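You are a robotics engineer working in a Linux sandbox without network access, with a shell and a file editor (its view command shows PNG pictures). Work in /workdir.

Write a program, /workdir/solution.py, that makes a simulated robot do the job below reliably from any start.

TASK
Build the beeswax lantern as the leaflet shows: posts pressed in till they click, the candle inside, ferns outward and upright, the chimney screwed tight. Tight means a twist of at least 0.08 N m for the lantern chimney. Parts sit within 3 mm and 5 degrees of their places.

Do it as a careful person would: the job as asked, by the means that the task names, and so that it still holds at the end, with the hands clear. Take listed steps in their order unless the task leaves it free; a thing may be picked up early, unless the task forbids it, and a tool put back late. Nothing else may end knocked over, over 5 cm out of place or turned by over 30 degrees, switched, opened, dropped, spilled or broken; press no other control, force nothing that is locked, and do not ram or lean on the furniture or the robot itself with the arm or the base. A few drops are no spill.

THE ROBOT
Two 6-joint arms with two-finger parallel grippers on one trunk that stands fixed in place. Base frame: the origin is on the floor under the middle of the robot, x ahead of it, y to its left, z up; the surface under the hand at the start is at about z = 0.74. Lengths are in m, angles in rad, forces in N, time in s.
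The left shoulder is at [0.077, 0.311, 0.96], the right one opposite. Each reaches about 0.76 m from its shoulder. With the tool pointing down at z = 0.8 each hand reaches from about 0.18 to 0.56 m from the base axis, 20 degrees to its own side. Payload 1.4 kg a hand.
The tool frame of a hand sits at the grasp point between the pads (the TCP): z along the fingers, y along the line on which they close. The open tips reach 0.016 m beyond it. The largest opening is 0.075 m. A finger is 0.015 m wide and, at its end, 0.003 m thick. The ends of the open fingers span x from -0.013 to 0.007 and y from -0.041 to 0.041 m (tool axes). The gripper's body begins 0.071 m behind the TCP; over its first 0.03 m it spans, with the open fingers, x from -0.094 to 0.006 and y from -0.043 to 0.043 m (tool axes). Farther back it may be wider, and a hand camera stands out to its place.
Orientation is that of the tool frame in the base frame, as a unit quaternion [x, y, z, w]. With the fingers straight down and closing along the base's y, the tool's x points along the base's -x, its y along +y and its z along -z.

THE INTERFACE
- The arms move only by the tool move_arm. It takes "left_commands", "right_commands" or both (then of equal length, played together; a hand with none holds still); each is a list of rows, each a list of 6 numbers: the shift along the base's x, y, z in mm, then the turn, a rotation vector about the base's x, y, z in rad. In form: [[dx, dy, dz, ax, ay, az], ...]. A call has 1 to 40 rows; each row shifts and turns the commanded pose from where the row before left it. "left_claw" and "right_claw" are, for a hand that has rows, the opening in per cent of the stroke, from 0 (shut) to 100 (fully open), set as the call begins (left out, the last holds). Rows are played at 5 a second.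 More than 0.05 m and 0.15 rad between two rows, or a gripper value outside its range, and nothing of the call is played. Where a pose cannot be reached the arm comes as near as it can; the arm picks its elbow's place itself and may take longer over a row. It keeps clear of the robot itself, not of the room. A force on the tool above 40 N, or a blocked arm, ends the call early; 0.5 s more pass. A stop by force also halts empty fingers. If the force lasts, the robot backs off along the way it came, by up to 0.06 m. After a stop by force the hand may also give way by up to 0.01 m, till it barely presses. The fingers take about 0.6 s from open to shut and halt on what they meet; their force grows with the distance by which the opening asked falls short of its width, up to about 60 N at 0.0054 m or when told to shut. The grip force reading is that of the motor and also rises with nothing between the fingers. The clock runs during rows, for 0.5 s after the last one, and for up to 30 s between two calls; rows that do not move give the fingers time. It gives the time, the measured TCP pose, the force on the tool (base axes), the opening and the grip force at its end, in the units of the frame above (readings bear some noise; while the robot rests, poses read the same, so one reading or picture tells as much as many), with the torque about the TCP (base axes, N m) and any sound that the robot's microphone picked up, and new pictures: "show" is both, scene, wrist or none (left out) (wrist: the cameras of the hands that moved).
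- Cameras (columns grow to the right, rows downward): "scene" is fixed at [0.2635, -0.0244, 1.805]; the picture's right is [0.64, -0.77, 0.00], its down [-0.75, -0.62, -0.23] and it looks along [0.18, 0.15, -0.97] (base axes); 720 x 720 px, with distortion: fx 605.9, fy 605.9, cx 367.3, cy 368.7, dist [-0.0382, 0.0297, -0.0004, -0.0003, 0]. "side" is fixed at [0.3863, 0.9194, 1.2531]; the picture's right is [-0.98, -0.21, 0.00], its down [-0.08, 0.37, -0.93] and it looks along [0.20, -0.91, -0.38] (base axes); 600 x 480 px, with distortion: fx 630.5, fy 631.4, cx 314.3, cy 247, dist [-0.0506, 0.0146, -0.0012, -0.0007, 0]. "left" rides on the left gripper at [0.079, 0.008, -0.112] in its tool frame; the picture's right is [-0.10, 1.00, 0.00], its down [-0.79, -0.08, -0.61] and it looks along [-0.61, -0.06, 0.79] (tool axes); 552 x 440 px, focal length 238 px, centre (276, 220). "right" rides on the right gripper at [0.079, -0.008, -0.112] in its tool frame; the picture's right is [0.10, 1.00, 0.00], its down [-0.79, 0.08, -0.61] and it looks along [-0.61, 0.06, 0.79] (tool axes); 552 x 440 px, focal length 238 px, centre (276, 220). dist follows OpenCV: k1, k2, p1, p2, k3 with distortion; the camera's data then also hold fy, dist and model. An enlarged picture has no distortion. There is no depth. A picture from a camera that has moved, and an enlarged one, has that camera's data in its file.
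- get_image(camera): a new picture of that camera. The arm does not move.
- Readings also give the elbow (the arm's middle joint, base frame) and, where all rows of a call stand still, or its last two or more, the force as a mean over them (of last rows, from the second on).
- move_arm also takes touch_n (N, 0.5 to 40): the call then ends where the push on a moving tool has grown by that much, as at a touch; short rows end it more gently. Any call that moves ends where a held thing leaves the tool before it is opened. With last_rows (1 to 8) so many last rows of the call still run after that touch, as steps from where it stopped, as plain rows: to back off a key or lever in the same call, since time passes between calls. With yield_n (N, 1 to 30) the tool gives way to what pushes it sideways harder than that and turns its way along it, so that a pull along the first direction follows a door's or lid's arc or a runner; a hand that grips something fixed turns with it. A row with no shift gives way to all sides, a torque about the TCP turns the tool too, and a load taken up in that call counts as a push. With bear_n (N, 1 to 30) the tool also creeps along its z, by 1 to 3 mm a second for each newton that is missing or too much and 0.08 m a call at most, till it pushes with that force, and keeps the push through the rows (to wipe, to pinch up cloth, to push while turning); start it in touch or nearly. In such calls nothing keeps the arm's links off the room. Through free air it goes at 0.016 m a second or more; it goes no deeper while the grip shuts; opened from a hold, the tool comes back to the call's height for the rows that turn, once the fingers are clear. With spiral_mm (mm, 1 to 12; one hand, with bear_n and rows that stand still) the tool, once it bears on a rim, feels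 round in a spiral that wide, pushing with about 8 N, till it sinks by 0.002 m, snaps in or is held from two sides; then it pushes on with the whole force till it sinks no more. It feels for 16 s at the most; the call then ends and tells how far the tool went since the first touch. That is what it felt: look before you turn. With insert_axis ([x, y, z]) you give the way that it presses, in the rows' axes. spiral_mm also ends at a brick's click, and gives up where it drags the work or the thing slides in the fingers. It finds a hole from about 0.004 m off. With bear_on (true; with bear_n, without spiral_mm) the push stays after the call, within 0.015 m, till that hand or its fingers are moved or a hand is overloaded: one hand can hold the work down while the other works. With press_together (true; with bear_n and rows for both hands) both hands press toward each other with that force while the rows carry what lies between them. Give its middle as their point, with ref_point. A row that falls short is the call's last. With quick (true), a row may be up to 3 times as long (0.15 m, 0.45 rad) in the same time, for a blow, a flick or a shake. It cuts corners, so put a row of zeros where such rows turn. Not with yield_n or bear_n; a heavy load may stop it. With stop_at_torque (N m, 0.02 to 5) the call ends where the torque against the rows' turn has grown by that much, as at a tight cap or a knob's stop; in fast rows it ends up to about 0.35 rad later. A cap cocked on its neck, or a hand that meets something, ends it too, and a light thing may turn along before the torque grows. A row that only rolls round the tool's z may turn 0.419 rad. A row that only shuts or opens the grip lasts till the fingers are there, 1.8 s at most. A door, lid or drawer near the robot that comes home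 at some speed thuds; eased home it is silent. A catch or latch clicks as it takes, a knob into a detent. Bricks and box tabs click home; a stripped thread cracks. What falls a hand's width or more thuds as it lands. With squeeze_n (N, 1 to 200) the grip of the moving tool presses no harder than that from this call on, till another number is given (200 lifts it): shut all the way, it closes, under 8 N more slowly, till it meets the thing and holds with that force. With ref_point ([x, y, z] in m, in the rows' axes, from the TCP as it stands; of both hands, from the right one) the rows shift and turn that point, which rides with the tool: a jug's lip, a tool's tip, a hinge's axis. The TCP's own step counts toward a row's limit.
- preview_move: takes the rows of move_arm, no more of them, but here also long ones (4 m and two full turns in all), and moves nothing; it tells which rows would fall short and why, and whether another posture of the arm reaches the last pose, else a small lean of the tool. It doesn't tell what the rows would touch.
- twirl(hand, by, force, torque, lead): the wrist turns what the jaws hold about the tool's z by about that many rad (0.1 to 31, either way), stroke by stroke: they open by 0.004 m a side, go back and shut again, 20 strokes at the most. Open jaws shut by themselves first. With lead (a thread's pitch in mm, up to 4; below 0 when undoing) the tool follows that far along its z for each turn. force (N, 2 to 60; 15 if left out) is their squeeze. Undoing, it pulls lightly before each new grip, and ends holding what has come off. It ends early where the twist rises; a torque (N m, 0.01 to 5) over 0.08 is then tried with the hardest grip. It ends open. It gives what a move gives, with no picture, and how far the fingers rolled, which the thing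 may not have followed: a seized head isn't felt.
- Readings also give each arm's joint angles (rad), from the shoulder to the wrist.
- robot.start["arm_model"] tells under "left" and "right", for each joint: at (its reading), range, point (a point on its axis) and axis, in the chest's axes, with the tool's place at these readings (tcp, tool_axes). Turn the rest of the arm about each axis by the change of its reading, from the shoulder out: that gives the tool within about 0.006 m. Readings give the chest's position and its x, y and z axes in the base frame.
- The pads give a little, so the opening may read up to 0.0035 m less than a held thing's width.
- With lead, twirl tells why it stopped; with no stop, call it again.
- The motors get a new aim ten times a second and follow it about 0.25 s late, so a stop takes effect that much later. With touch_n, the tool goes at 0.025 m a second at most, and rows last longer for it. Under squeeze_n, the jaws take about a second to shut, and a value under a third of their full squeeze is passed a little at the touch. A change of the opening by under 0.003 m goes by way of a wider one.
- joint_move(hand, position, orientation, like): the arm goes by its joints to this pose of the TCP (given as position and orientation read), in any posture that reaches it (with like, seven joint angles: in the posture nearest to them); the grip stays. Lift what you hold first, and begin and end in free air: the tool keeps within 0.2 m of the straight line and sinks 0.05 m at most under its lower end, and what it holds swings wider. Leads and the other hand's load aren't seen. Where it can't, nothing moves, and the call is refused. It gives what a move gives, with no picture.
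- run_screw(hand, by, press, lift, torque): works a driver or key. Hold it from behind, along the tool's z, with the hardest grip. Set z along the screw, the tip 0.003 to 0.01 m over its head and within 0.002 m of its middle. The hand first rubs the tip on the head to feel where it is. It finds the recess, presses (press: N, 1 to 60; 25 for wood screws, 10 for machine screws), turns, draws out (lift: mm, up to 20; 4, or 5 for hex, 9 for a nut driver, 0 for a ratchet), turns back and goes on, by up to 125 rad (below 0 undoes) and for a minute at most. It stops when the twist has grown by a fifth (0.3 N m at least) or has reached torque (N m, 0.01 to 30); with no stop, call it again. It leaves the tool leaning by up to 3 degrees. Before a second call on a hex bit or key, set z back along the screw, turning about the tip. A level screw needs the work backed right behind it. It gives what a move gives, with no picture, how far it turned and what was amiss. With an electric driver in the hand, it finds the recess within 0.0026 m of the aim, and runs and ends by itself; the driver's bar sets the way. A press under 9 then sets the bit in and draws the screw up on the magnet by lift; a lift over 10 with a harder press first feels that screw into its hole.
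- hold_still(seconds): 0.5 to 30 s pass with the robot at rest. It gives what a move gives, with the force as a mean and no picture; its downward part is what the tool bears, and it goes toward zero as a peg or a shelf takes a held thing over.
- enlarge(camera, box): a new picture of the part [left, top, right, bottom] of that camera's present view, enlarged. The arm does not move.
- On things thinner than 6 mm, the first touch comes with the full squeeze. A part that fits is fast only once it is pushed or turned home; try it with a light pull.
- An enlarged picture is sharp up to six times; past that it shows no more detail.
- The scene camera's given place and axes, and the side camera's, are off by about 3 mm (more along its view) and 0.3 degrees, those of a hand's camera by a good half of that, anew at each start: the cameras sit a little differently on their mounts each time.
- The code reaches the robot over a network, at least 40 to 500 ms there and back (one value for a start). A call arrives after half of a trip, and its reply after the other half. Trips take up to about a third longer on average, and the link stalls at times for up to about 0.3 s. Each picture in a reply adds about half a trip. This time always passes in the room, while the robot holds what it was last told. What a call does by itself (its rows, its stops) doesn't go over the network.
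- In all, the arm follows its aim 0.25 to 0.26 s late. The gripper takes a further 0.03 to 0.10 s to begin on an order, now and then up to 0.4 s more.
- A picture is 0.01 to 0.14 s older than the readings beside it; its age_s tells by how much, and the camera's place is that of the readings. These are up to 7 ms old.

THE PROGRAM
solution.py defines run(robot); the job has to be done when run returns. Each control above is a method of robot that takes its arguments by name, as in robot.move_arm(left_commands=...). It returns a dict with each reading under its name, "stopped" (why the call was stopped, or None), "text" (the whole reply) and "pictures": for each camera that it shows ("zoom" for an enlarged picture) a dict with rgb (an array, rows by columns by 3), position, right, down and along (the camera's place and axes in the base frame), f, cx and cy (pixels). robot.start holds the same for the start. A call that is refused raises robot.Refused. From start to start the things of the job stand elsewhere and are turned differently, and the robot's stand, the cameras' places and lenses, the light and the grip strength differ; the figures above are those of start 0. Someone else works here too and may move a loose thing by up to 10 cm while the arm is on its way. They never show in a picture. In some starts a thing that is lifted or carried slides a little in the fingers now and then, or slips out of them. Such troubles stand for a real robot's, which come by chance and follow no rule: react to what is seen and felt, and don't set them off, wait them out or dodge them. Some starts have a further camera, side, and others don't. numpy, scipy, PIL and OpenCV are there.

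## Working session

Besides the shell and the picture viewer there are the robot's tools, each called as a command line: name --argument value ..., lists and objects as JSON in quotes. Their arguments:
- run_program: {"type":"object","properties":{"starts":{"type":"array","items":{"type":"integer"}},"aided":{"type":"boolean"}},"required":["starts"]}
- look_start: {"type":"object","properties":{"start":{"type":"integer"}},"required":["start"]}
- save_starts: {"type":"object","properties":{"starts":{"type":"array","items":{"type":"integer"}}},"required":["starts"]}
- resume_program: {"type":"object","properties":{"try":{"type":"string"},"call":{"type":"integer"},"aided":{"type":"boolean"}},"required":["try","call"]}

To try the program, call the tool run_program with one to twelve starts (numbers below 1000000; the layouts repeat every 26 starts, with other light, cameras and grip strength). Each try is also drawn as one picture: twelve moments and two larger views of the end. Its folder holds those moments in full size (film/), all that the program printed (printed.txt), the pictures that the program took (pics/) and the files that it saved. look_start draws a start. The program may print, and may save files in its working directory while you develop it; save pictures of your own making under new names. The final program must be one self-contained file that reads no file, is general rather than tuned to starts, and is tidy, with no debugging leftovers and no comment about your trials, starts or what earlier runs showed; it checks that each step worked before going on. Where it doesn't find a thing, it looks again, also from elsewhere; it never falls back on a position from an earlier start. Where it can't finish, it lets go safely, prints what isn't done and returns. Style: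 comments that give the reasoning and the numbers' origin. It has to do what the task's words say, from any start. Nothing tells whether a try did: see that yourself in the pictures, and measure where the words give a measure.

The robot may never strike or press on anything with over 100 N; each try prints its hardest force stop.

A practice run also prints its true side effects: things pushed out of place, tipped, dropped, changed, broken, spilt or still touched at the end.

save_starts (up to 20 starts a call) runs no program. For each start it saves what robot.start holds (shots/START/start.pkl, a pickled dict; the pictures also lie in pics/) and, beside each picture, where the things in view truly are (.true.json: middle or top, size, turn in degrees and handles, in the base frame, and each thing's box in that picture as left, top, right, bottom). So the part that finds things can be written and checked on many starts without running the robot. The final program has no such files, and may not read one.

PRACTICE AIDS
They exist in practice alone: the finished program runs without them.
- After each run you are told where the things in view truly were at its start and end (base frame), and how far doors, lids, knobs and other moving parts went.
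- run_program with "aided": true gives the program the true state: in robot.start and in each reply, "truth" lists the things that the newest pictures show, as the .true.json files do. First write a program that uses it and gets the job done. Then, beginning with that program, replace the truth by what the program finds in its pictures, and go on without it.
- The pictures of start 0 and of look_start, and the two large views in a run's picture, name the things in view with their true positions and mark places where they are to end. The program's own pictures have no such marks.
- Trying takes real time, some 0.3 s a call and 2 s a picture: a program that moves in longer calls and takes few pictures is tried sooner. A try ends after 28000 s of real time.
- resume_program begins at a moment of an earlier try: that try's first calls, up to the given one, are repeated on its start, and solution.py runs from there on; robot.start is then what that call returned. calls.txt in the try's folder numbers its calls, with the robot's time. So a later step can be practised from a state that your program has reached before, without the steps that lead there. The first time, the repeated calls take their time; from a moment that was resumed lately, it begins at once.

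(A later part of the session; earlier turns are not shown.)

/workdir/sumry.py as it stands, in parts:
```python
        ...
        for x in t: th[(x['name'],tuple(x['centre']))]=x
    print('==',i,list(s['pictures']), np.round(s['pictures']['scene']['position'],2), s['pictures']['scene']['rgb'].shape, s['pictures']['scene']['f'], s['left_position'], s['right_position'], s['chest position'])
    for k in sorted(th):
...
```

View /workdir/v/m0.png

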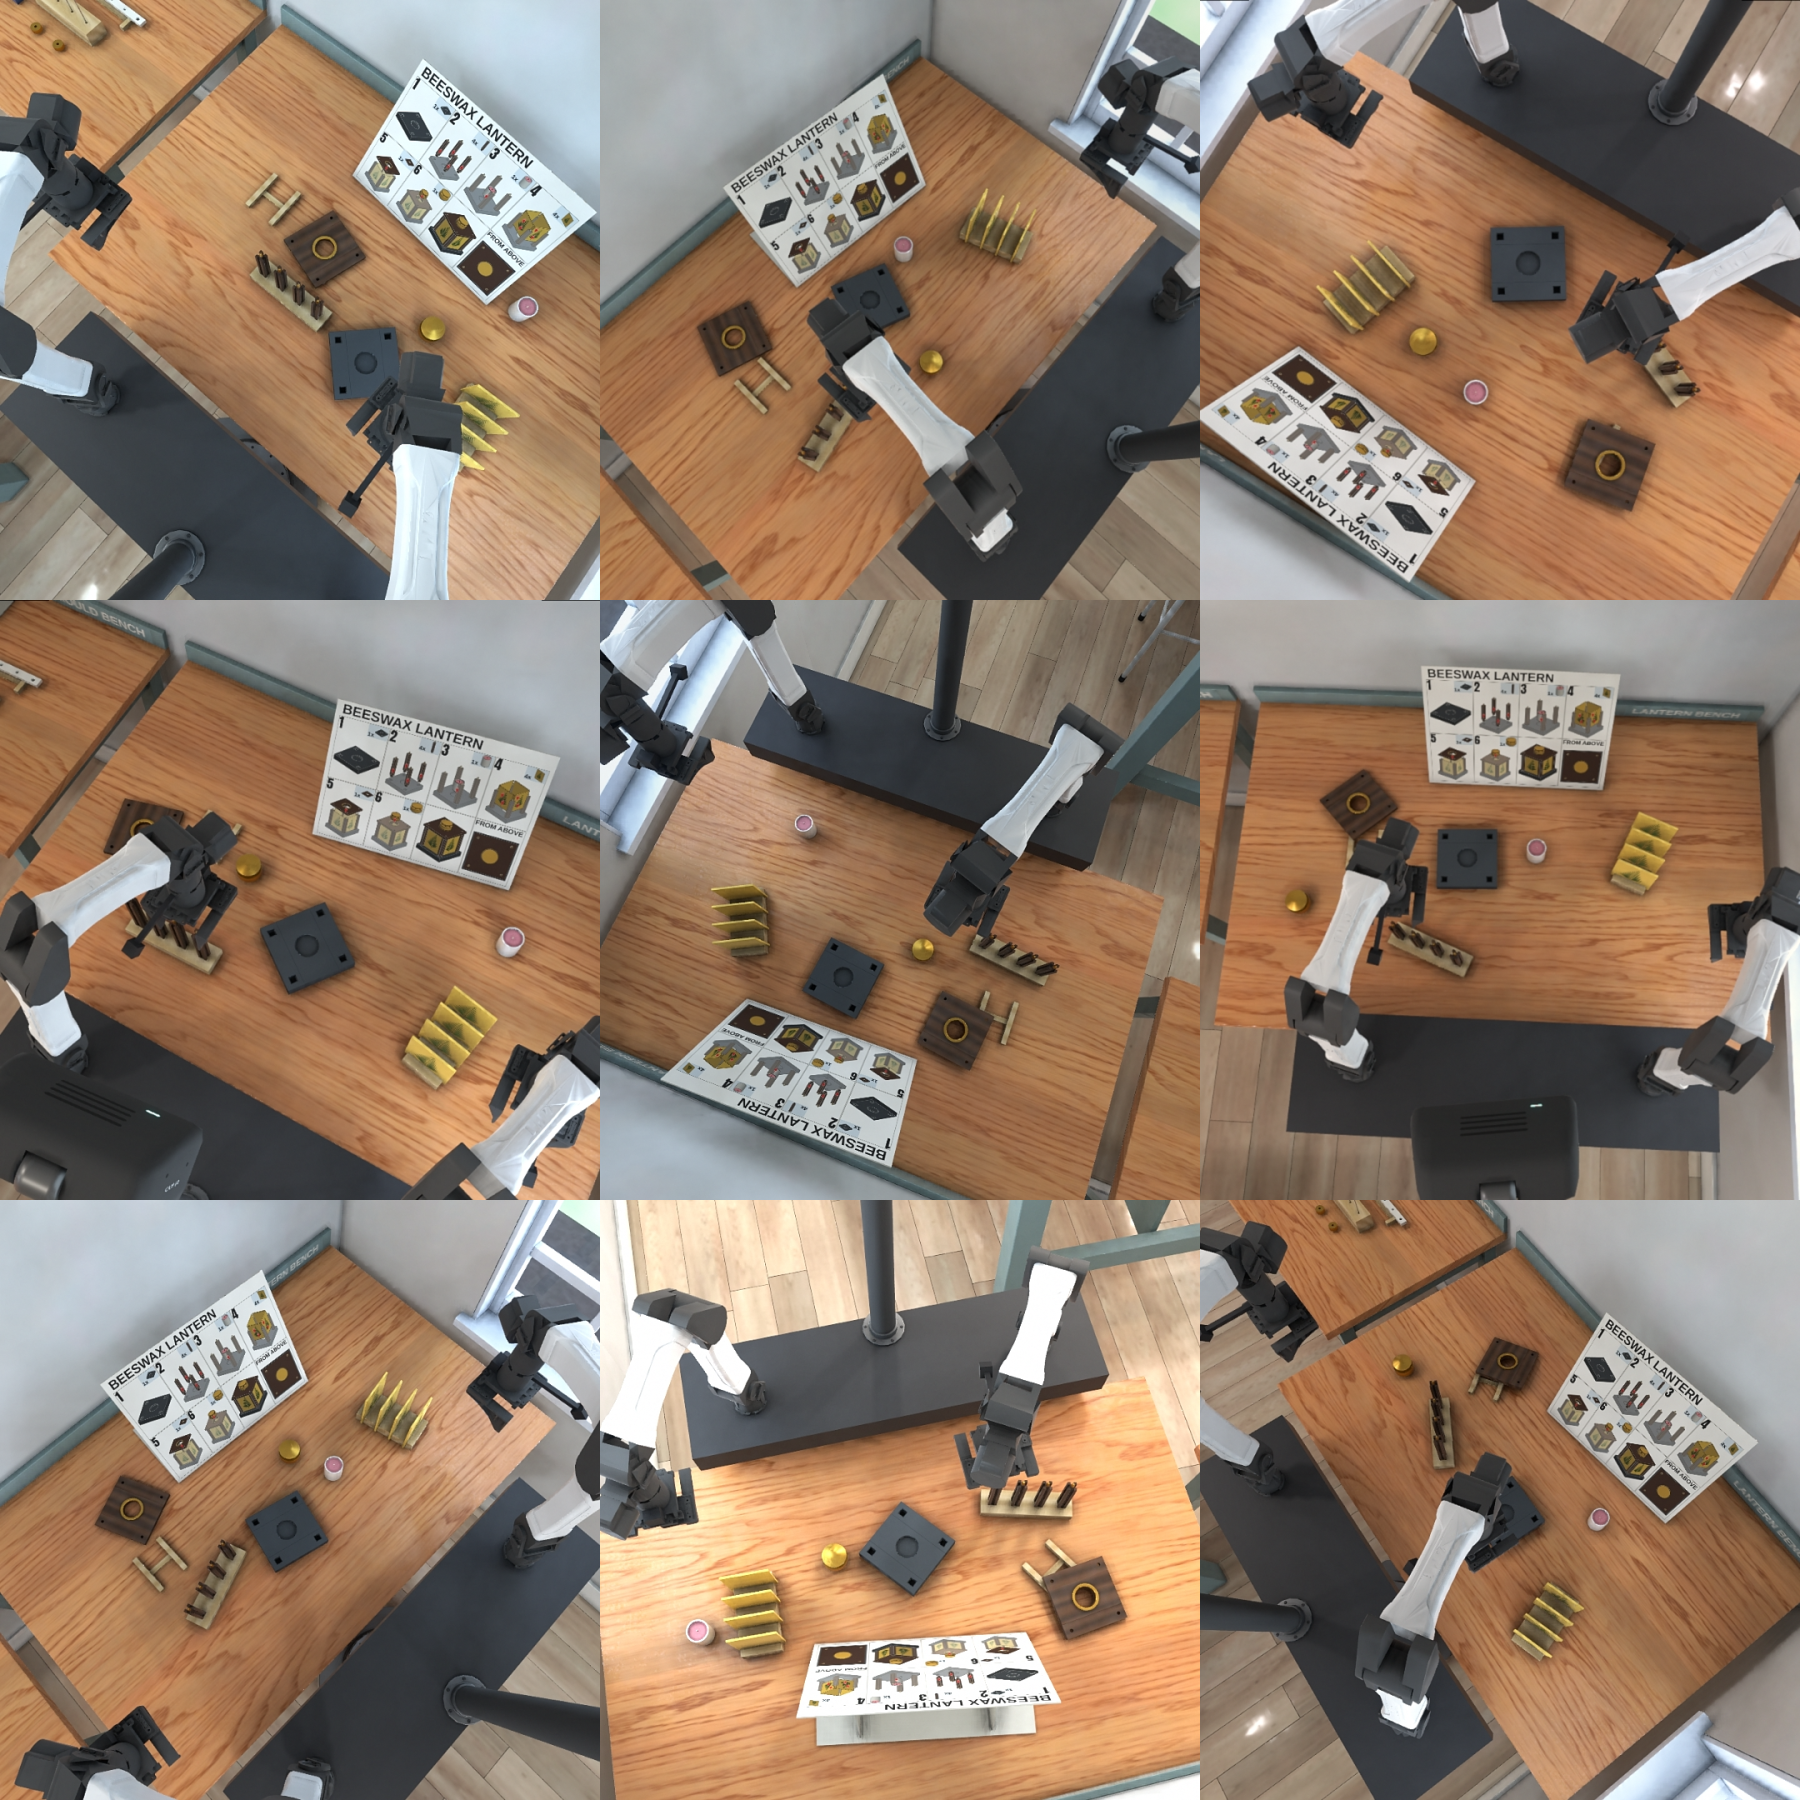

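View /workdir/v/m1.png

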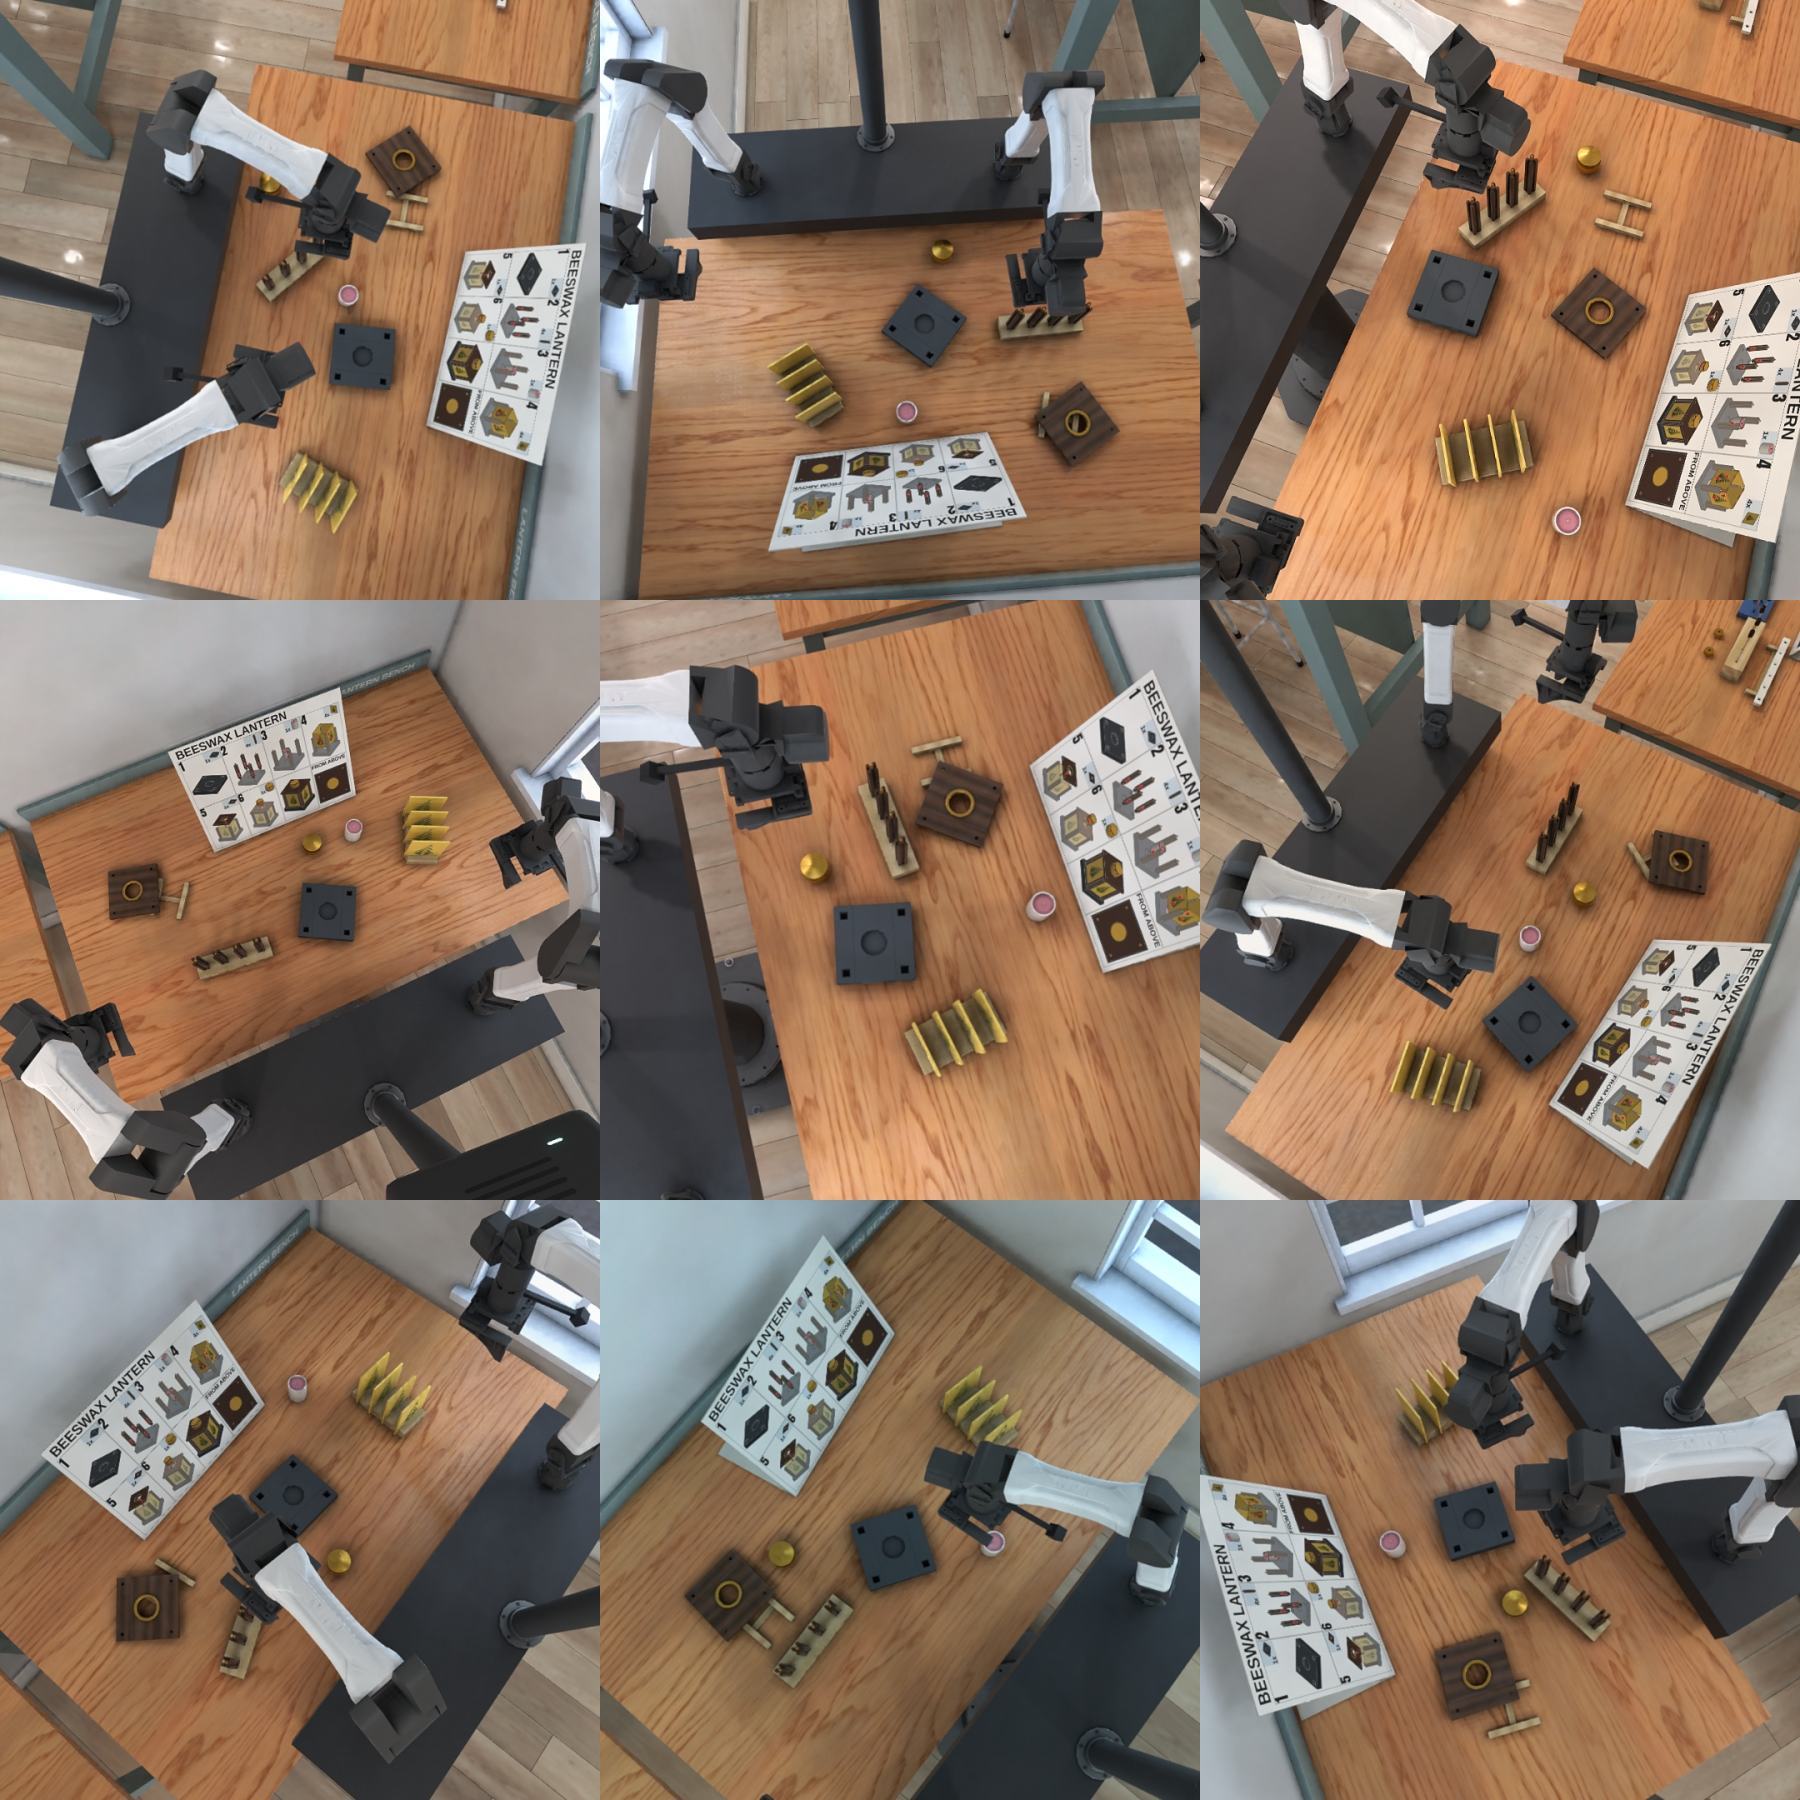

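```bash
cd /workdir; cat > s2.py <<'E'
import pickle, json, numpy as np, glob
def truth(i):
    th={}
    for c in ['scene','side','left','right']:
        try: t=json.load(open(f'shots/{i}/pics/000_{c}.true.json'))['things']
        except: continue
        for x in t: th[(x['name'],tuple(x['centre']))]=x
    return list(th.values())
if __name__=='__main__':
  names=set()
  for i in range(40):
    T=truth(i); d={x['name']:x for x in T}; names|=set((x['name'],tuple(x['size'])) for x in T)
    def f(n,z=False):
        if n not in d: return '   --   '
        x=d[n]; return '%.2f,%5.2f'%tuple(x['centre'][:2])+(' %4d'%x['yaw'] if z else '')
    print('%2d'%i,'B',f('lantern base',1),'|PH',f('post holder',1),'|pane',f('pane holder',1),'|roof',f('lantern roof',1),d['lantern roof']['centre'][2],d['lantern roof']['tilt'],'|rest',f('roof rest'),'|ch',f('lantern chimney'),'|ca',f('votive candle'))
  print(names)
E
python3 s2.py
```

```text
 0 B 0.44,-0.04   44 |PH 0.46, 0.18  -90 |pane 0.47,-0.27  -88 |roof 0.59, 0.19  162 0.746 0 |rest 0.60, 0.35 |ch 0.59,-0.10 |ca 0.75,-0.22
 1 B 0.56, 0.10  158 |PH 0.42, 0.36  -78 |pane 0.46,-0.23  -74 |roof 0.73, 0.38  162 0.746 0 |rest 0.60, 0.41 |ch 0.36, 0.11 |ca 0.59,-0.05
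 2 B 0.33,-0.08  -58 |PH 0.36, 0.22 -113 |pane 0.52,-0.31 -107 |roof 0.57, 0.24  -80 0.758 0 |rest 0.55, 0.26 |ch 0.56,-0.17 |ca 0.58,-0.04
 3 B 0.48, 0.06 -127 |PH 0.36, 0.30  -89 |pane 0.43,-0.25 -103 |roof 0.54, 0.49 -166 0.746 0 |rest 0.60, 0.35 |ch 0.57, 0.25 |ca 0.67,-0.28
 4 B 0.59,-0.01   84 |PH 0.41, 0.34  -95 |pane 0.55,-0.27  -63 |roof 0.61, 0.28  -96 0.755 6 |rest 0.55, 0.35 |ch 0.47, 0.14 |ca 0.28,-0.24
 5 B 0.54, 0.11  -88 |PH 0.32, 0.18 -112 |pane 0.56,-0.29 -112 |roof 0.66, 0.38  -46 0.754 6 |rest 0.55, 0.35 |ch 0.42, 0.49 |ca 0.56,-0.05
 6 B 0.46,-0.00   76 |PH 0.47, 0.19  -69 |pane 0.48,-0.39  -79 |roof 0.75, 0.22 -156 0.746 0 |rest    --    |ch 0.59,-0.15 |ca 0.48,-0.19
 7 B 0.41,-0.05 -140 |PH 0.37, 0.21 -105 |pane 0.47,-0.37  -92 |roof 0.58, 0.28  -83 0.755 6 |rest 0.52, 0.23 |ch 0.39,-0.20 |ca 0.49,-0.48
 8 B 0.47,-0.05   -2 |PH 0.46, 0.22 -120 |pane 0.39,-0.31  -72 |roof 0.72, 0.29 -148 0.756 8 |rest    --    |ch 0.49, 0.44 |ca 0.64,-0.20
 9 B 0.51,-0.01    5 |PH 0.32, 0.17 -129 |pane 0.47,-0.31 -110 |roof 0.53, 0.47  134 0.753 4 |rest 0.55, 0.35 |ch 0.23, 0.36 |ca 0.46, 0.12
10 B 0.40, 0.08   50 |PH 0.41, 0.35  -88 |pane 0.52,-0.18  -62 |roof 0.64, 0.40  120 0.758 0 |rest 0.62, 0.37 |ch 0.22, 0.14 |ca 0.59, 0.03
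11 B 0.39, 0.07   91 |PH 0.42, 0.28 -121 |pane 0.54,-0.19  -60 |roof 0.67, 0.13   67 0.746 0 |rest 0.65, 0.35 |ch 0.55, 0.45 |ca 0.71,-0.25
12 B 0.41,-0.08  -29 |PH 0.40, 0.18  -96 |pane 0.50,-0.40 -116 |roof 0.67, 0.36   74 0.754 5 |rest 0.61, 0.28 |ch 0.59,-0.12 |ca 0.58,-0.24
13 B 0.44, 0.04   79 |PH 0.52, 0.25  -84 |pane 0.54,-0.15  -79 |roof 0.66, 0.26  145 0.754 5 |rest    --    |ch 0.37, 0.20 |ca 0.75, 0.03
14 B 0.56,-0.16  161 |PH 0.41, 0.25  -91 |pane 0.45,-0.35  -78 |roof 0.69, 0.33  108 0.756 6 |rest 0.63, 0.32 |ch 0.53, 0.15 |ca 0.47,-0.01
15 B 0.47, 0.05  -95 |PH 0.37, 0.33  -68 |pane 0.45,-0.28  -96 |roof 0.56, 0.43  -48 0.757 7 |rest 0.56, 0.37 |ch 0.31, 0.10 |ca 0.64,-0.17
16 B 0.49,-0.07  147 |PH 0.49, 0.17  -88 |pane 0.52,-0.40 -101 |roof 0.68, 0.21  -94 0.755 7 |rest    --    |ch 0.65, 0.09 |ca 0.34,-0.20
17 B 0.45,-0.01   79 |PH 0.37, 0.23  -73 |pane 0.41,-0.29  -81 |roof 0.59, 0.27  -11 0.754 7 |rest 0.57, 0.35 |ch 0.46, 0.19 |ca 0.63,-0.04
18 B 0.38,-0.06   81 |PH 0.50, 0.23  -82 |pane 0.46,-0.22  -74 |roof 0.33, 0.12   90 0.746 0 |rest 0.60, 0.30 |ch 0.70, 0.17 |ca 0.53, 0.04
19 B 0.49,-0.09   45 |PH 0.35, 0.23 -123 |pane 0.55,-0.32  -71 |roof 0.57, 0.13   97 0.746 0 |rest 0.60, 0.30 |ch 0.69, 0.09 |ca 0.67,-0.05
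20 B 0.60, 0.09  -75 |PH 0.49, 0.31  -81 |pane 0.49,-0.21  -71 |roof 0.67, 0.32    0 0.754 7 |rest    --    |ch 0.75, 0.06 |ca 0.48,-0.05
21 B 0.58, 0.09  178 |PH 0.39, 0.20  -53 |pane 0.49,-0.27  -90 |roof 0.59, 0.42   45 0.758 0 |rest 0.55, 0.39 |ch 0.41, 0.39 |ca 0.47,-0.08
22 B 0.45,-0.01  170 |PH 0.46, 0.20  -71 |pane 0.50,-0.34  -58 |roof 0.65, 0.35  104 0.754 5 |rest    --    |ch 0.64, 0.09 |ca 0.49,-0.18
23 B 0.45, 0.03   69 |PH 0.36, 0.29  -85 |pane 0.45,-0.29  -61 |roof 0.55, 0.27  -76 0.753 5 |rest 0.56, 0.38 |ch 0.35, 0.44 |ca 0.56,-0.11
24 B 0.39,-0.02   14 |PH 0.47, 0.23 -100 |pane 0.55,-0.34 -106 |roof 0.64, 0.17  -39 0.755 5 |rest 0.60, 0.26 |ch 0.34, 0.13 |ca 0.39,-0.27
25 B 0.51,-0.02    4 |PH 0.42, 0.23  -96 |pane 0.55,-0.26 -126 |roof 0.76, 0.19   47 0.746 0 |rest 0.55, 0.26 |ch 0.24, 0.14 |ca 0.39,-0.24
26 B 0.44,-0.04   44 |PH 0.46, 0.18  -90 |pane 0.47,-0.27  -88 |roof 0.59, 0.19  162 0.746 0 |rest 0.60, 0.35 |ch 0.59,-0.10 |ca 0.75,-0.22
27 B 0.56, 0.10  158 |PH 0.42, 0.36  -78 |pane 0.46,-0.23  -74 |roof 0.73, 0.38  162 0.746 0 |rest 0.60, 0.41 |ch 0.36, 0.11 |ca 0.59,-0.05
28 B 0.33,-0.08  -58 |PH 0.36, 0.22 -113 |pane 0.52,-0.31 -107 |roof 0.57, 0.24  -80 0.758 0 |rest 0.55, 0.26 |ch 0.56,-0.17 |ca 0.58,-0.04
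29 B 0.48, 0.06 -127 |PH 0.36, 0.30  -89 |pane 0.43,-0.25 -103 |roof 0.54, 0.49 -166 0.746 0 |rest    --    |ch 0.57, 0.25 |ca 0.67,-0.28
30 B 0.59,-0.01   84 |PH 0.41, 0.34  -95 |pane 0.55,-0.27  -63 |roof 0.61, 0.28  -96 0.755 6 |rest 0.55, 0.35 |ch 0.47, 0.14 |ca 0.28,-0.24
31 B 0.54, 0.11  -88 |PH 0.32, 0.18 -112 |pane 0.56,-0.29 -112 |roof 0.66, 0.38  -46 0.754 6 |rest 0.55, 0.35 |ch 0.42, 0.49 |ca 0.56,-0.05
32 B 0.46,-0.00   76 |PH 0.47, 0.19  -69 |pane 0.48,-0.39  -79 |roof 0.75, 0.22 -156 0.746 0 |rest    --    |ch 0.59,-0.15 |ca 0.48,-0.19
33 B 0.41,-0.05 -140 |PH 0.37, 0.21 -105 |pane 0.47,-0.37  -92 |roof 0.58, 0.28  -83 0.755 6 |rest 0.52, 0.23 |ch 0.39,-0.20 |ca 0.49,-0.48
34 B 0.47,-0.05   -2 |PH 0.46, 0.22 -120 |pane 0.39,-0.31  -72 |roof 0.72, 0.29 -148 0.756 8 |rest    --    |ch 0.49, 0.44 |ca 0.64,-0.20
35 B 0.51,-0.01    5 |PH 0.32, 0.17 -129 |pane 0.47,-0.31 -110 |roof 0.53, 0.47  134 0.753 4 |rest 0.55, 0.35 |ch 0.23, 0.36 |ca 0.46, 0.13
36 B 0.40, 0.08   50 |PH 0.41, 0.35  -88 |pane 0.52,-0.18  -62 |roof 0.64, 0.40  120 0.758 0 |rest 0.62, 0.37 |ch 0.22, 0.14 |ca 0.59, 0.03
37 B 0.39, 0.07   91 |PH 0.42, 0.28 -121 |pane 0.54,-0.19  -60 |roof 0.66, 0.13   67 0.746 0 |rest 0.65, 0.35 |ch 0.55, 0.45 |ca 0.71,-0.25
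38 B 0.41,-0.08  -29 |PH 0.40, 0.18  -96 |pane 0.50,-0.40 -116 |roof 0.67, 0.36   74 0.754 5 |rest    --    |ch 0.59,-0.12 |ca 0.58,-0.24
39 B 0.44, 0.04   79 |PH 0.52, 0.25  -84 |pane 0.54,-0.15  -79 |roof 0.66, 0.26  145 0.754 5 |rest 0.65, 0.35 |ch 0.37, 0.20 |ca 0.75, 0.03
{('leaflet', (0.42, 0.193, 0.265)), ('lantern base', (0.14, 0.14, 0.026)), ('lantern roof', (0.132, 0.132, 0.013)), ('lantern post', (0.018, 0.018, 0.132)), ('pane holder', (0.08, 0.16, 0.026)), ('roof rest', (0.082, 0.1, 0.012)), ('beeswax pane', (0.094, 0.005, 0.108)), ('lantern chimney', (0.052, 0.052, 0.044)), ('post holder', (0.19, 0.052, 0.02)), ('votive candle', (0.044, 0.044, 0.05))}
```

```bash
cd /workdir; cat > solution.py <<'E'
import numpy as np, cv2, json, time, os, sys
def proj(p, X):
    d=np.array(X)-p['position']; z=d@p['along']
    return np.array([p['cx']+p['f']*(d@p['right'])/z, p['cy']+p['f']*(d@p['down'])/z])
def run(robot):
    print([a for a in dir(robot) if not a.startswith('_')])
    print(os.getcwd(), os.cpu_count(), sys.version)
    s=robot.start
    print(json.dumps(s.get('truth'))[:6000])
    T=s['truth']
    T=T['things'] if isinstance(T,dict) else T
    r=robot.move_arm(left_commands=[[-2,10,3,0,0,0]]*10,right_commands=[[-2,-20,3,0,0,0]]*10,show='both')
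    print(r['text']); print(r.keys())
    for cam in ['scene','side']:
        p=s['pictures'][cam]
        seen=set()
        for t in T:
            n=t['name']
            if n in seen or n in('lantern post','beeswax pane'): continue
            seen.add(n)
            c=np.array(t['centre'])
            if 'holder' in n: c[2]+=0.06
            u=proj(p,c); h=60 if 'chim' not in n and 'cand' not in n else 30
            if cam=='side': h=int(h*1.3)
            box=[int(u[0]-h),int(u[1]-h),int(u[0]+h),int(u[1]+h)]
            try:
                r=robot.enlarge(camera=cam,box=box)
            except Exception as e:
                print(cam,n,e); continue
            z=r['pictures']['zoom']
            print(cam,n,box,z['rgb'].shape,{k:v for k,v in z.items() if k!='rgb'},r['t'])
            cv2.imwrite(f'z_{cam}_{n.replace(" ","_")}.png',z['rgb'][:,:,::-1])
    for k,box in enumerate([[425,70,720,365],[450,85,590,225],[540,160,720,340],[425,170,565,310],[500,225,640,365]]):
        r=robot.enlarge(camera='scene',box=box)
        cv2.imwrite(f'z_leaf{k}.png',r['pictures']['zoom']['rgb'][:,:,::-1])
    print(r['text'])
E
```

```text
(no output)
```

run_program --starts '[0]' --aided true

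```text
start 0: the program crashed; ended at 3 s after 2 calls; force stops 0; side effects: none; picture: runs/003_start0/film.png
truly, at the start (base frame, m): lantern base middle [0.443, -0.037, 0.753], turned 44.0 degrees; votive candle middle [0.748, -0.224, 0.765], turned -90.0 degrees; beeswax pane middle [0.412, -0.276, 0.8], turned -88.0 degrees; beeswax pane middle [0.452, -0.274, 0.8], turned -88.0 degrees; beeswax pane middle [0.492, -0.273, 0.8], turned -88.0 degrees; beeswax pane middle [0.532, -0.272, 0.8], turned -88.0 degrees; lantern roof middle [0.587, 0.19, 0.746], turned 162.0 degrees; lantern post middle [0.457, 0.25, 0.814], turned -90.0 degrees; lantern post middle [0.457, 0.202, 0.814], turned -90.0 degrees; lantern post middle [0.457, 0.154, 0.814], turned -90.0 degrees; lantern post middle [0.456, 0.106, 0.814], turned -90.0 degrees; lantern chimney middle [0.589, -0.1, 0.762], turned -167.0 degrees; pane holder middle [0.472, -0.274, 0.753], turned -88.0 degrees; post holder middle [0.457, 0.178, 0.75], turned -90.0 degrees; roof rest middle [0.603, 0.355, 0.746], turned -90.0 degrees
truly, at the end (base frame, m): lantern base middle [0.443, -0.037, 0.753], turned 44.0 degrees; votive candle middle [0.748, -0.224, 0.765], turned -90.0 degrees; beeswax pane middle [0.412, -0.276, 0.8], turned -88.0 degrees; beeswax pane middle [0.452, -0.274, 0.8], turned -88.0 degrees; beeswax pane middle [0.492, -0.273, 0.8], turned -88.0 degrees; beeswax pane middle [0.532, -0.272, 0.8], turned -88.0 degrees; lantern roof middle [0.587, 0.19, 0.746], turned 162.0 degrees; lantern post middle [0.457, 0.25, 0.814], turned -90.0 degrees; lantern post middle [0.457, 0.202, 0.814], turned -90.0 degrees; lantern post middle [0.457, 0.154, 0.814], turned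 -90.0 degrees; lantern post middle [0.456, 0.106, 0.814], turned -90.0 degrees; lantern chimney middle [0.589, -0.1, 0.762], turned -167.0 degrees; pane holder middle [0.472, -0.274, 0.753], turned -88.0 degrees
, "yaw": -167.0, "tilt": 0, "foot_top_z": [0.74, 0.784]}, {"name": "pane holder", "centre": [0.472, -0.274, 0.753], "size": [0.08, 0.16, 0.026], "yaw": -88.0, "tilt": 0, "foot_top_z": [0.74, 0.766]}, {"name": "post holder", "centre": [0.457, 0.178, 0.75], "size": [0.19, 0.052, 0.02], "yaw": -90.0, "tilt": 0, "foot_top_z": [0.74, 0.76]}, {"name": "roof rest", "centre": [0.603, 0.355, 0.746], "size": [0.082, 0.1, 0.012], "yaw": -90.0, "tilt": 0, "foot_top_z": [0.74, 0.752]}]
t: 2.2
left_position: [0.2498, 0.5323, 1.0301]
left_orientation: [-0.003, 1.0, 0.009, 0.002]
left_wrist_force: [-1.2, -1.6, -1.8]
left_torque: [0.03, -0.02, 0.0]
left_gripper_width: 0.075
left_grip_force: 0.0
left_joint angles: [-0.777, 0.229, 0.0, 1.368, 1.529, 1.581, -0.771]
left_elbow: [0.1175, 0.3558, 1.216]
left hand out of reach, approached as far as the arm can: row 8 (row 8: joint 4 at its end (1 is at the shoulder); short by 0.011 m and 0.0 rad)
right_position: [0.2926, -0.288, 0.9881]
right_orientation: [0.0, 1.0, 0.001, 0.0]
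right_wrist_force: [-0.6, 0.4, -0.9]
right_torque: [-0.02, -0.02, 0.0]
right_gripper_width: 0.075
right_grip_force: 0.1
right_joint angles: [0.044, 0.017, 0.0, 1.775, 1.347, 1.571, 0.042]
right_elbow: [0.0838, -0.2999, 1.2243]
left joints allow a turn about the tool's z of: [1.222, -0.349]
right joints allow a turn about the tool's z of: [2.094, -2.269]
chest position: [0.0001, -0.0, 0.9598]
chest axes: [[1.0, 0.0, 0.0], [0.0, 1.0, 0.0], [0.0, 0.0, 1.0]]
dict_keys(['stopped', 'text', 't', 'left_position', 'left_orientation', 'left_wrist_force', 'left_torque', 'left_gripper_width', 'left_grip_force', 'left_joint angles', 'left_elbow', 'left hand out of reach, approached as far as the arm can', 'right_position', 'right_orientation', 'right_wrist_force', 'right_torque', 'right_gripper_width', 'right_grip_force', 'right_joint angles', 'right_elbow', "left joints allow a turn about the tool's z of", "right joints allow a turn about the tool's z of", 'chest position', 'chest axes', 'truth', 'pictures'])
Traceback (most recent call last):
  File "solution.py", line 31, in run
    print(cam,n,box,z['rgb'].shape,{k:v for k,v in z.items() if k!='rgb'},r['t'])
                                                                          ~^^^^^
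KeyError: 't'
```

```bash
cd /workdir; sed -i "s/,r\['t'\])/)/; s/    print(json.dumps.*//" solution.py; ls runs/003_start0 runs/003_start0/*; head -c 600 runs/003_start0/printed.txt; cat runs/003_start0/calls.txt
```

```text
runs/003_start0/calls.txt
runs/003_start0/film.png
runs/003_start0/printed.txt
runs/003_start0/solution.py

runs/003_start0:
calls.txt
film
film.png
pics
printed.txt
solution.py

runs/003_start0/film:
00_0s.png
01_0s.png
02_0s.png
03_2s.png
04_2s.png
05_2s.png
06_2s.png
07_2s.png
08_2s.png
09_3s.png
10_3s.png
11_3s.png

runs/003_start0/pics:
000_left.json
000_left.png
000_right.json
000_right.png
000_scene.json
000_scene.png
000_side.json
000_side.png
001_left.json
001_left.png
001_right.json
001_right.png
001_scene.json
001_scene.png
002_zoom.json
002_zoom.png
['Refused', 'start']
/workdir/runs/003_start0 2 3.13.15 (main, Aug  5 2026, 12:25:43) [GCC 15.3.0]
[{"name": "lantern base", "centre": [0.443, -0.037, 0.753], "size": [0.14, 0.14, 0.026], "yaw": 44.0, "tilt": 0, "foot_top_z": [0.74, 0.766]}, {"name": "votive candle", "centre": [0.748, -0.224, 0.765], "size": [0.044, 0.044, 0.05], "yaw": -90.0, "tilt": 0, "foot_top_z": [0.74, 0.79]}, {"name": "beeswax pane", "centre": [0.412, -0.276, 0.8], "size": [0.094, 0.005, 0.108], "yaw": -88.0, "tilt": 0, "foot_top_z": [0.746, 0.854]}, {"name": "beeswax pane", "centre": [0.452, -0.274, 0.8], "size": [0.091 2.2 s move_arm
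2 2.6 s enlarge
```

run_program --starts '[0]' --aided true

```text
start 0: the program ran to its end; ended at 7 s after 20 calls; force stops 0; side effects: none; picture: runs/004_start0/film.png
truly, at the start (base frame, m): lantern base middle [0.443, -0.037, 0.753], turned 44.0 degrees; votive candle middle [0.748, -0.224, 0.765], turned -90.0 degrees; beeswax pane middle [0.412, -0.276, 0.8], turned -88.0 degrees; beeswax pane middle [0.452, -0.274, 0.8], turned -88.0 degrees; beeswax pane middle [0.492, -0.273, 0.8], turned -88.0 degrees; beeswax pane middle [0.532, -0.272, 0.8], turned -88.0 degrees; lantern roof middle [0.587, 0.19, 0.746], turned 162.0 degrees; lantern post middle [0.457, 0.25, 0.814], turned -90.0 degrees; lantern post middle [0.457, 0.202, 0.814], turned -90.0 degrees; lantern post middle [0.457, 0.154, 0.814], turned -90.0 degrees; lantern post middle [0.456, 0.106, 0.814], turned -90.0 degrees; lantern chimney middle [0.589, -0.1, 0.762], turned -167.0 degrees; pane holder middle [0.472, -0.274, 0.753], turned -88.0 degrees; post holder middle [0.457, 0.178, 0.75], turned -90.0 degrees; roof rest middle [0.603, 0.355, 0.746], turned -90.0 degrees
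truly, at the end (base frame, m): lantern base middle [0.443, -0.037, 0.753], turned 44.0 degrees; votive candle middle [0.748, -0.224, 0.765], turned -90.0 degrees; beeswax pane middle [0.412, -0.276, 0.8], turned -88.0 degrees; beeswax pane middle [0.452, -0.274, 0.8], turned -88.0 degrees; beeswax pane middle [0.492, -0.273, 0.8], turned -88.0 degrees; beeswax pane middle [0.532, -0.272, 0.8], turned -88.0 degrees; lantern roof middle [0.587, 0.19, 0.746], turned 162.0 degrees; lantern post middle [0.457, 0.25, 0.814], turned -90.0 degrees; lantern post middle [0.457, 0.202, 0.814], turned -90.0 degrees; lantern post middle [0.457, 0.154, 0.814], turned -90.0 degrees; lantern post middle [0.456, 0.106, 0.814], turned -90.0 degrees; lantern chimney middle [0.589, -0.1, 0.762], turned -167.0 degrees; pane holder middle [0.472, -0.274, 0.753], turned -88.0 degrees
ng': array([ 0.1779,  0.1482, -0.9728]), 'f': 3570.4, 'cx': -849.4, 'cy': -491.4, 'age_s': 0.026}
scene post holder [288, 285, 408, 405] (720, 720, 3) {'position': array([ 0.2635, -0.0244,  1.805 ]), 'right': array([ 0.64  , -0.7684,  0.    ]), 'down': array([-0.7475, -0.6226, -0.2316]), 'along': array([ 0.1779,  0.1482, -0.9728]), 'f': 3630.1, 'cx': 475.8, 'cy': 502.1, 'age_s': 0.05}
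scene roof rest [268, 179, 388, 299] (720, 720, 3) {'position': array([ 0.2635, -0.0244,  1.805 ]), 'right': array([ 0.64  , -0.7684,  0.    ]), 'down': array([-0.7475, -0.6226, -0.2316]), 'along': array([ 0.1779,  0.1482, -0.9728]), 'f': 3615.0, 'cx': 595.3, 'cy': 1136.2, 'age_s': 0.043}
side lantern base [322, 232, 478, 388] (479, 600, 3) {'position': array([0.3863, 0.9194, 1.2531]), 'right': array([-0.9776, -0.2104,  0.    ]), 'down': array([-0.0792,  0.3679, -0.9265]), 'along': array([ 0.195 , -0.9057, -0.3763]), 'f': 1924.1, 'cx': 36.6, 'cy': 45.6, 'age_s': 0.028}
side votive candle [220, 209, 298, 287] (479, 600, 3) {'position': array([0.3863, 0.9194, 1.2531]), 'right': array([-0.9776, -0.2104,  0.    ]), 'down': array([-0.0792,  0.3679, -0.9265]), 'along': array([ 0.195 , -0.9057, -0.3763]), 'f': 3871.5, 'cx': 639.7, 'cy': 233.0, 'age_s': 0.048}
side lantern roof [206, 300, 362, 456] (479, 600, 3) {'position': array([0.3863, 0.9194, 1.2531]), 'right': array([-0.9776, -0.2104,  0.    ]), 'down': array([-0.0792,  0.3679, -0.9265]), 'along': array([ 0.195 , -0.9057, -0.3763]), 'f': 1917.8, 'cx': 392.7, 'cy': -161.2, 'age_s': 0.045}
side lantern chimney [284, 243, 362, 321] (479, 600, 3) {'position': array([0.3863, 0.9194, 1.2531]), 'right': array([-0.9776, -0.2104,  0.    ]), 'down': array([-0.0792,  0.3679, -0.9265]), 'along': array([ 0.195 , -0.9057, -0.3763]), 'f': 3867.3, 'cx': 246.3, 'cy': 24.6, 'age_s': 0.025}
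side pane holder [319, 149, 475, 305] (479, 600, 3) {'position': array([0.3863, 0.9194, 1.2531]), 'right': array([-0.9776, -0.2104,  0.    ]), 'down': array([-0.0792,  0.3679, -0.9265]), 'along': array([ 0.195 , -0.9057, -0.3763]), 'f': 1929.4, 'cx': 45.7, 'cy': 300.4, 'age_s': 0.031}
side post holder [300, 266, 456, 422] (479, 600, 3) {'position': array([0.3863, 0.9194, 1.2531]), 'right': array([-0.9776, -0.2104,  0.    ]), 'down': array([-0.0792,  0.3679, -0.9265]), 'along': array([ 0.195 , -0.9057, -0.3763]), 'f': 1919.9, 'cx': 104.3, 'cy': -57.8, 'age_s': 0.051}
side roof rest 532 is not a number from 0 to 480
5.07 times; it has an f, cx and cy of its own
```

```bash
cd /workdir/runs/004_start0; python3 -c "
import cv2, numpy as np
r=lambda n:cv2.imread(n)
ims=[r(f'z_leaf{k}.png') for k in range(1,5)]
cv2.imwrite('../../v/a.png',np.vstack([np.hstack(ims[:2]),np.hstack(ims[2:])]))
N=['lantern_base','votive_candle','lantern_roof','lantern_chimney','pane_holder','post_holder']
ims=[cv2.resize(r(f'z_scene_{n}.png'),(600,600)) for n in N]
cv2.imwrite('../../v/b.png',np.vstack([np.hstack(ims[:3]),np.hstack(ims[3:])]))
ims=[r(f'z_side_{n}.png')[:479,:600] for n in N]
cv2.imwrite('../../v/c.png',np.vstack([np.hstack(ims[:3]),np.hstack(ims[3:])]))
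"
```

```text
(no output)
```

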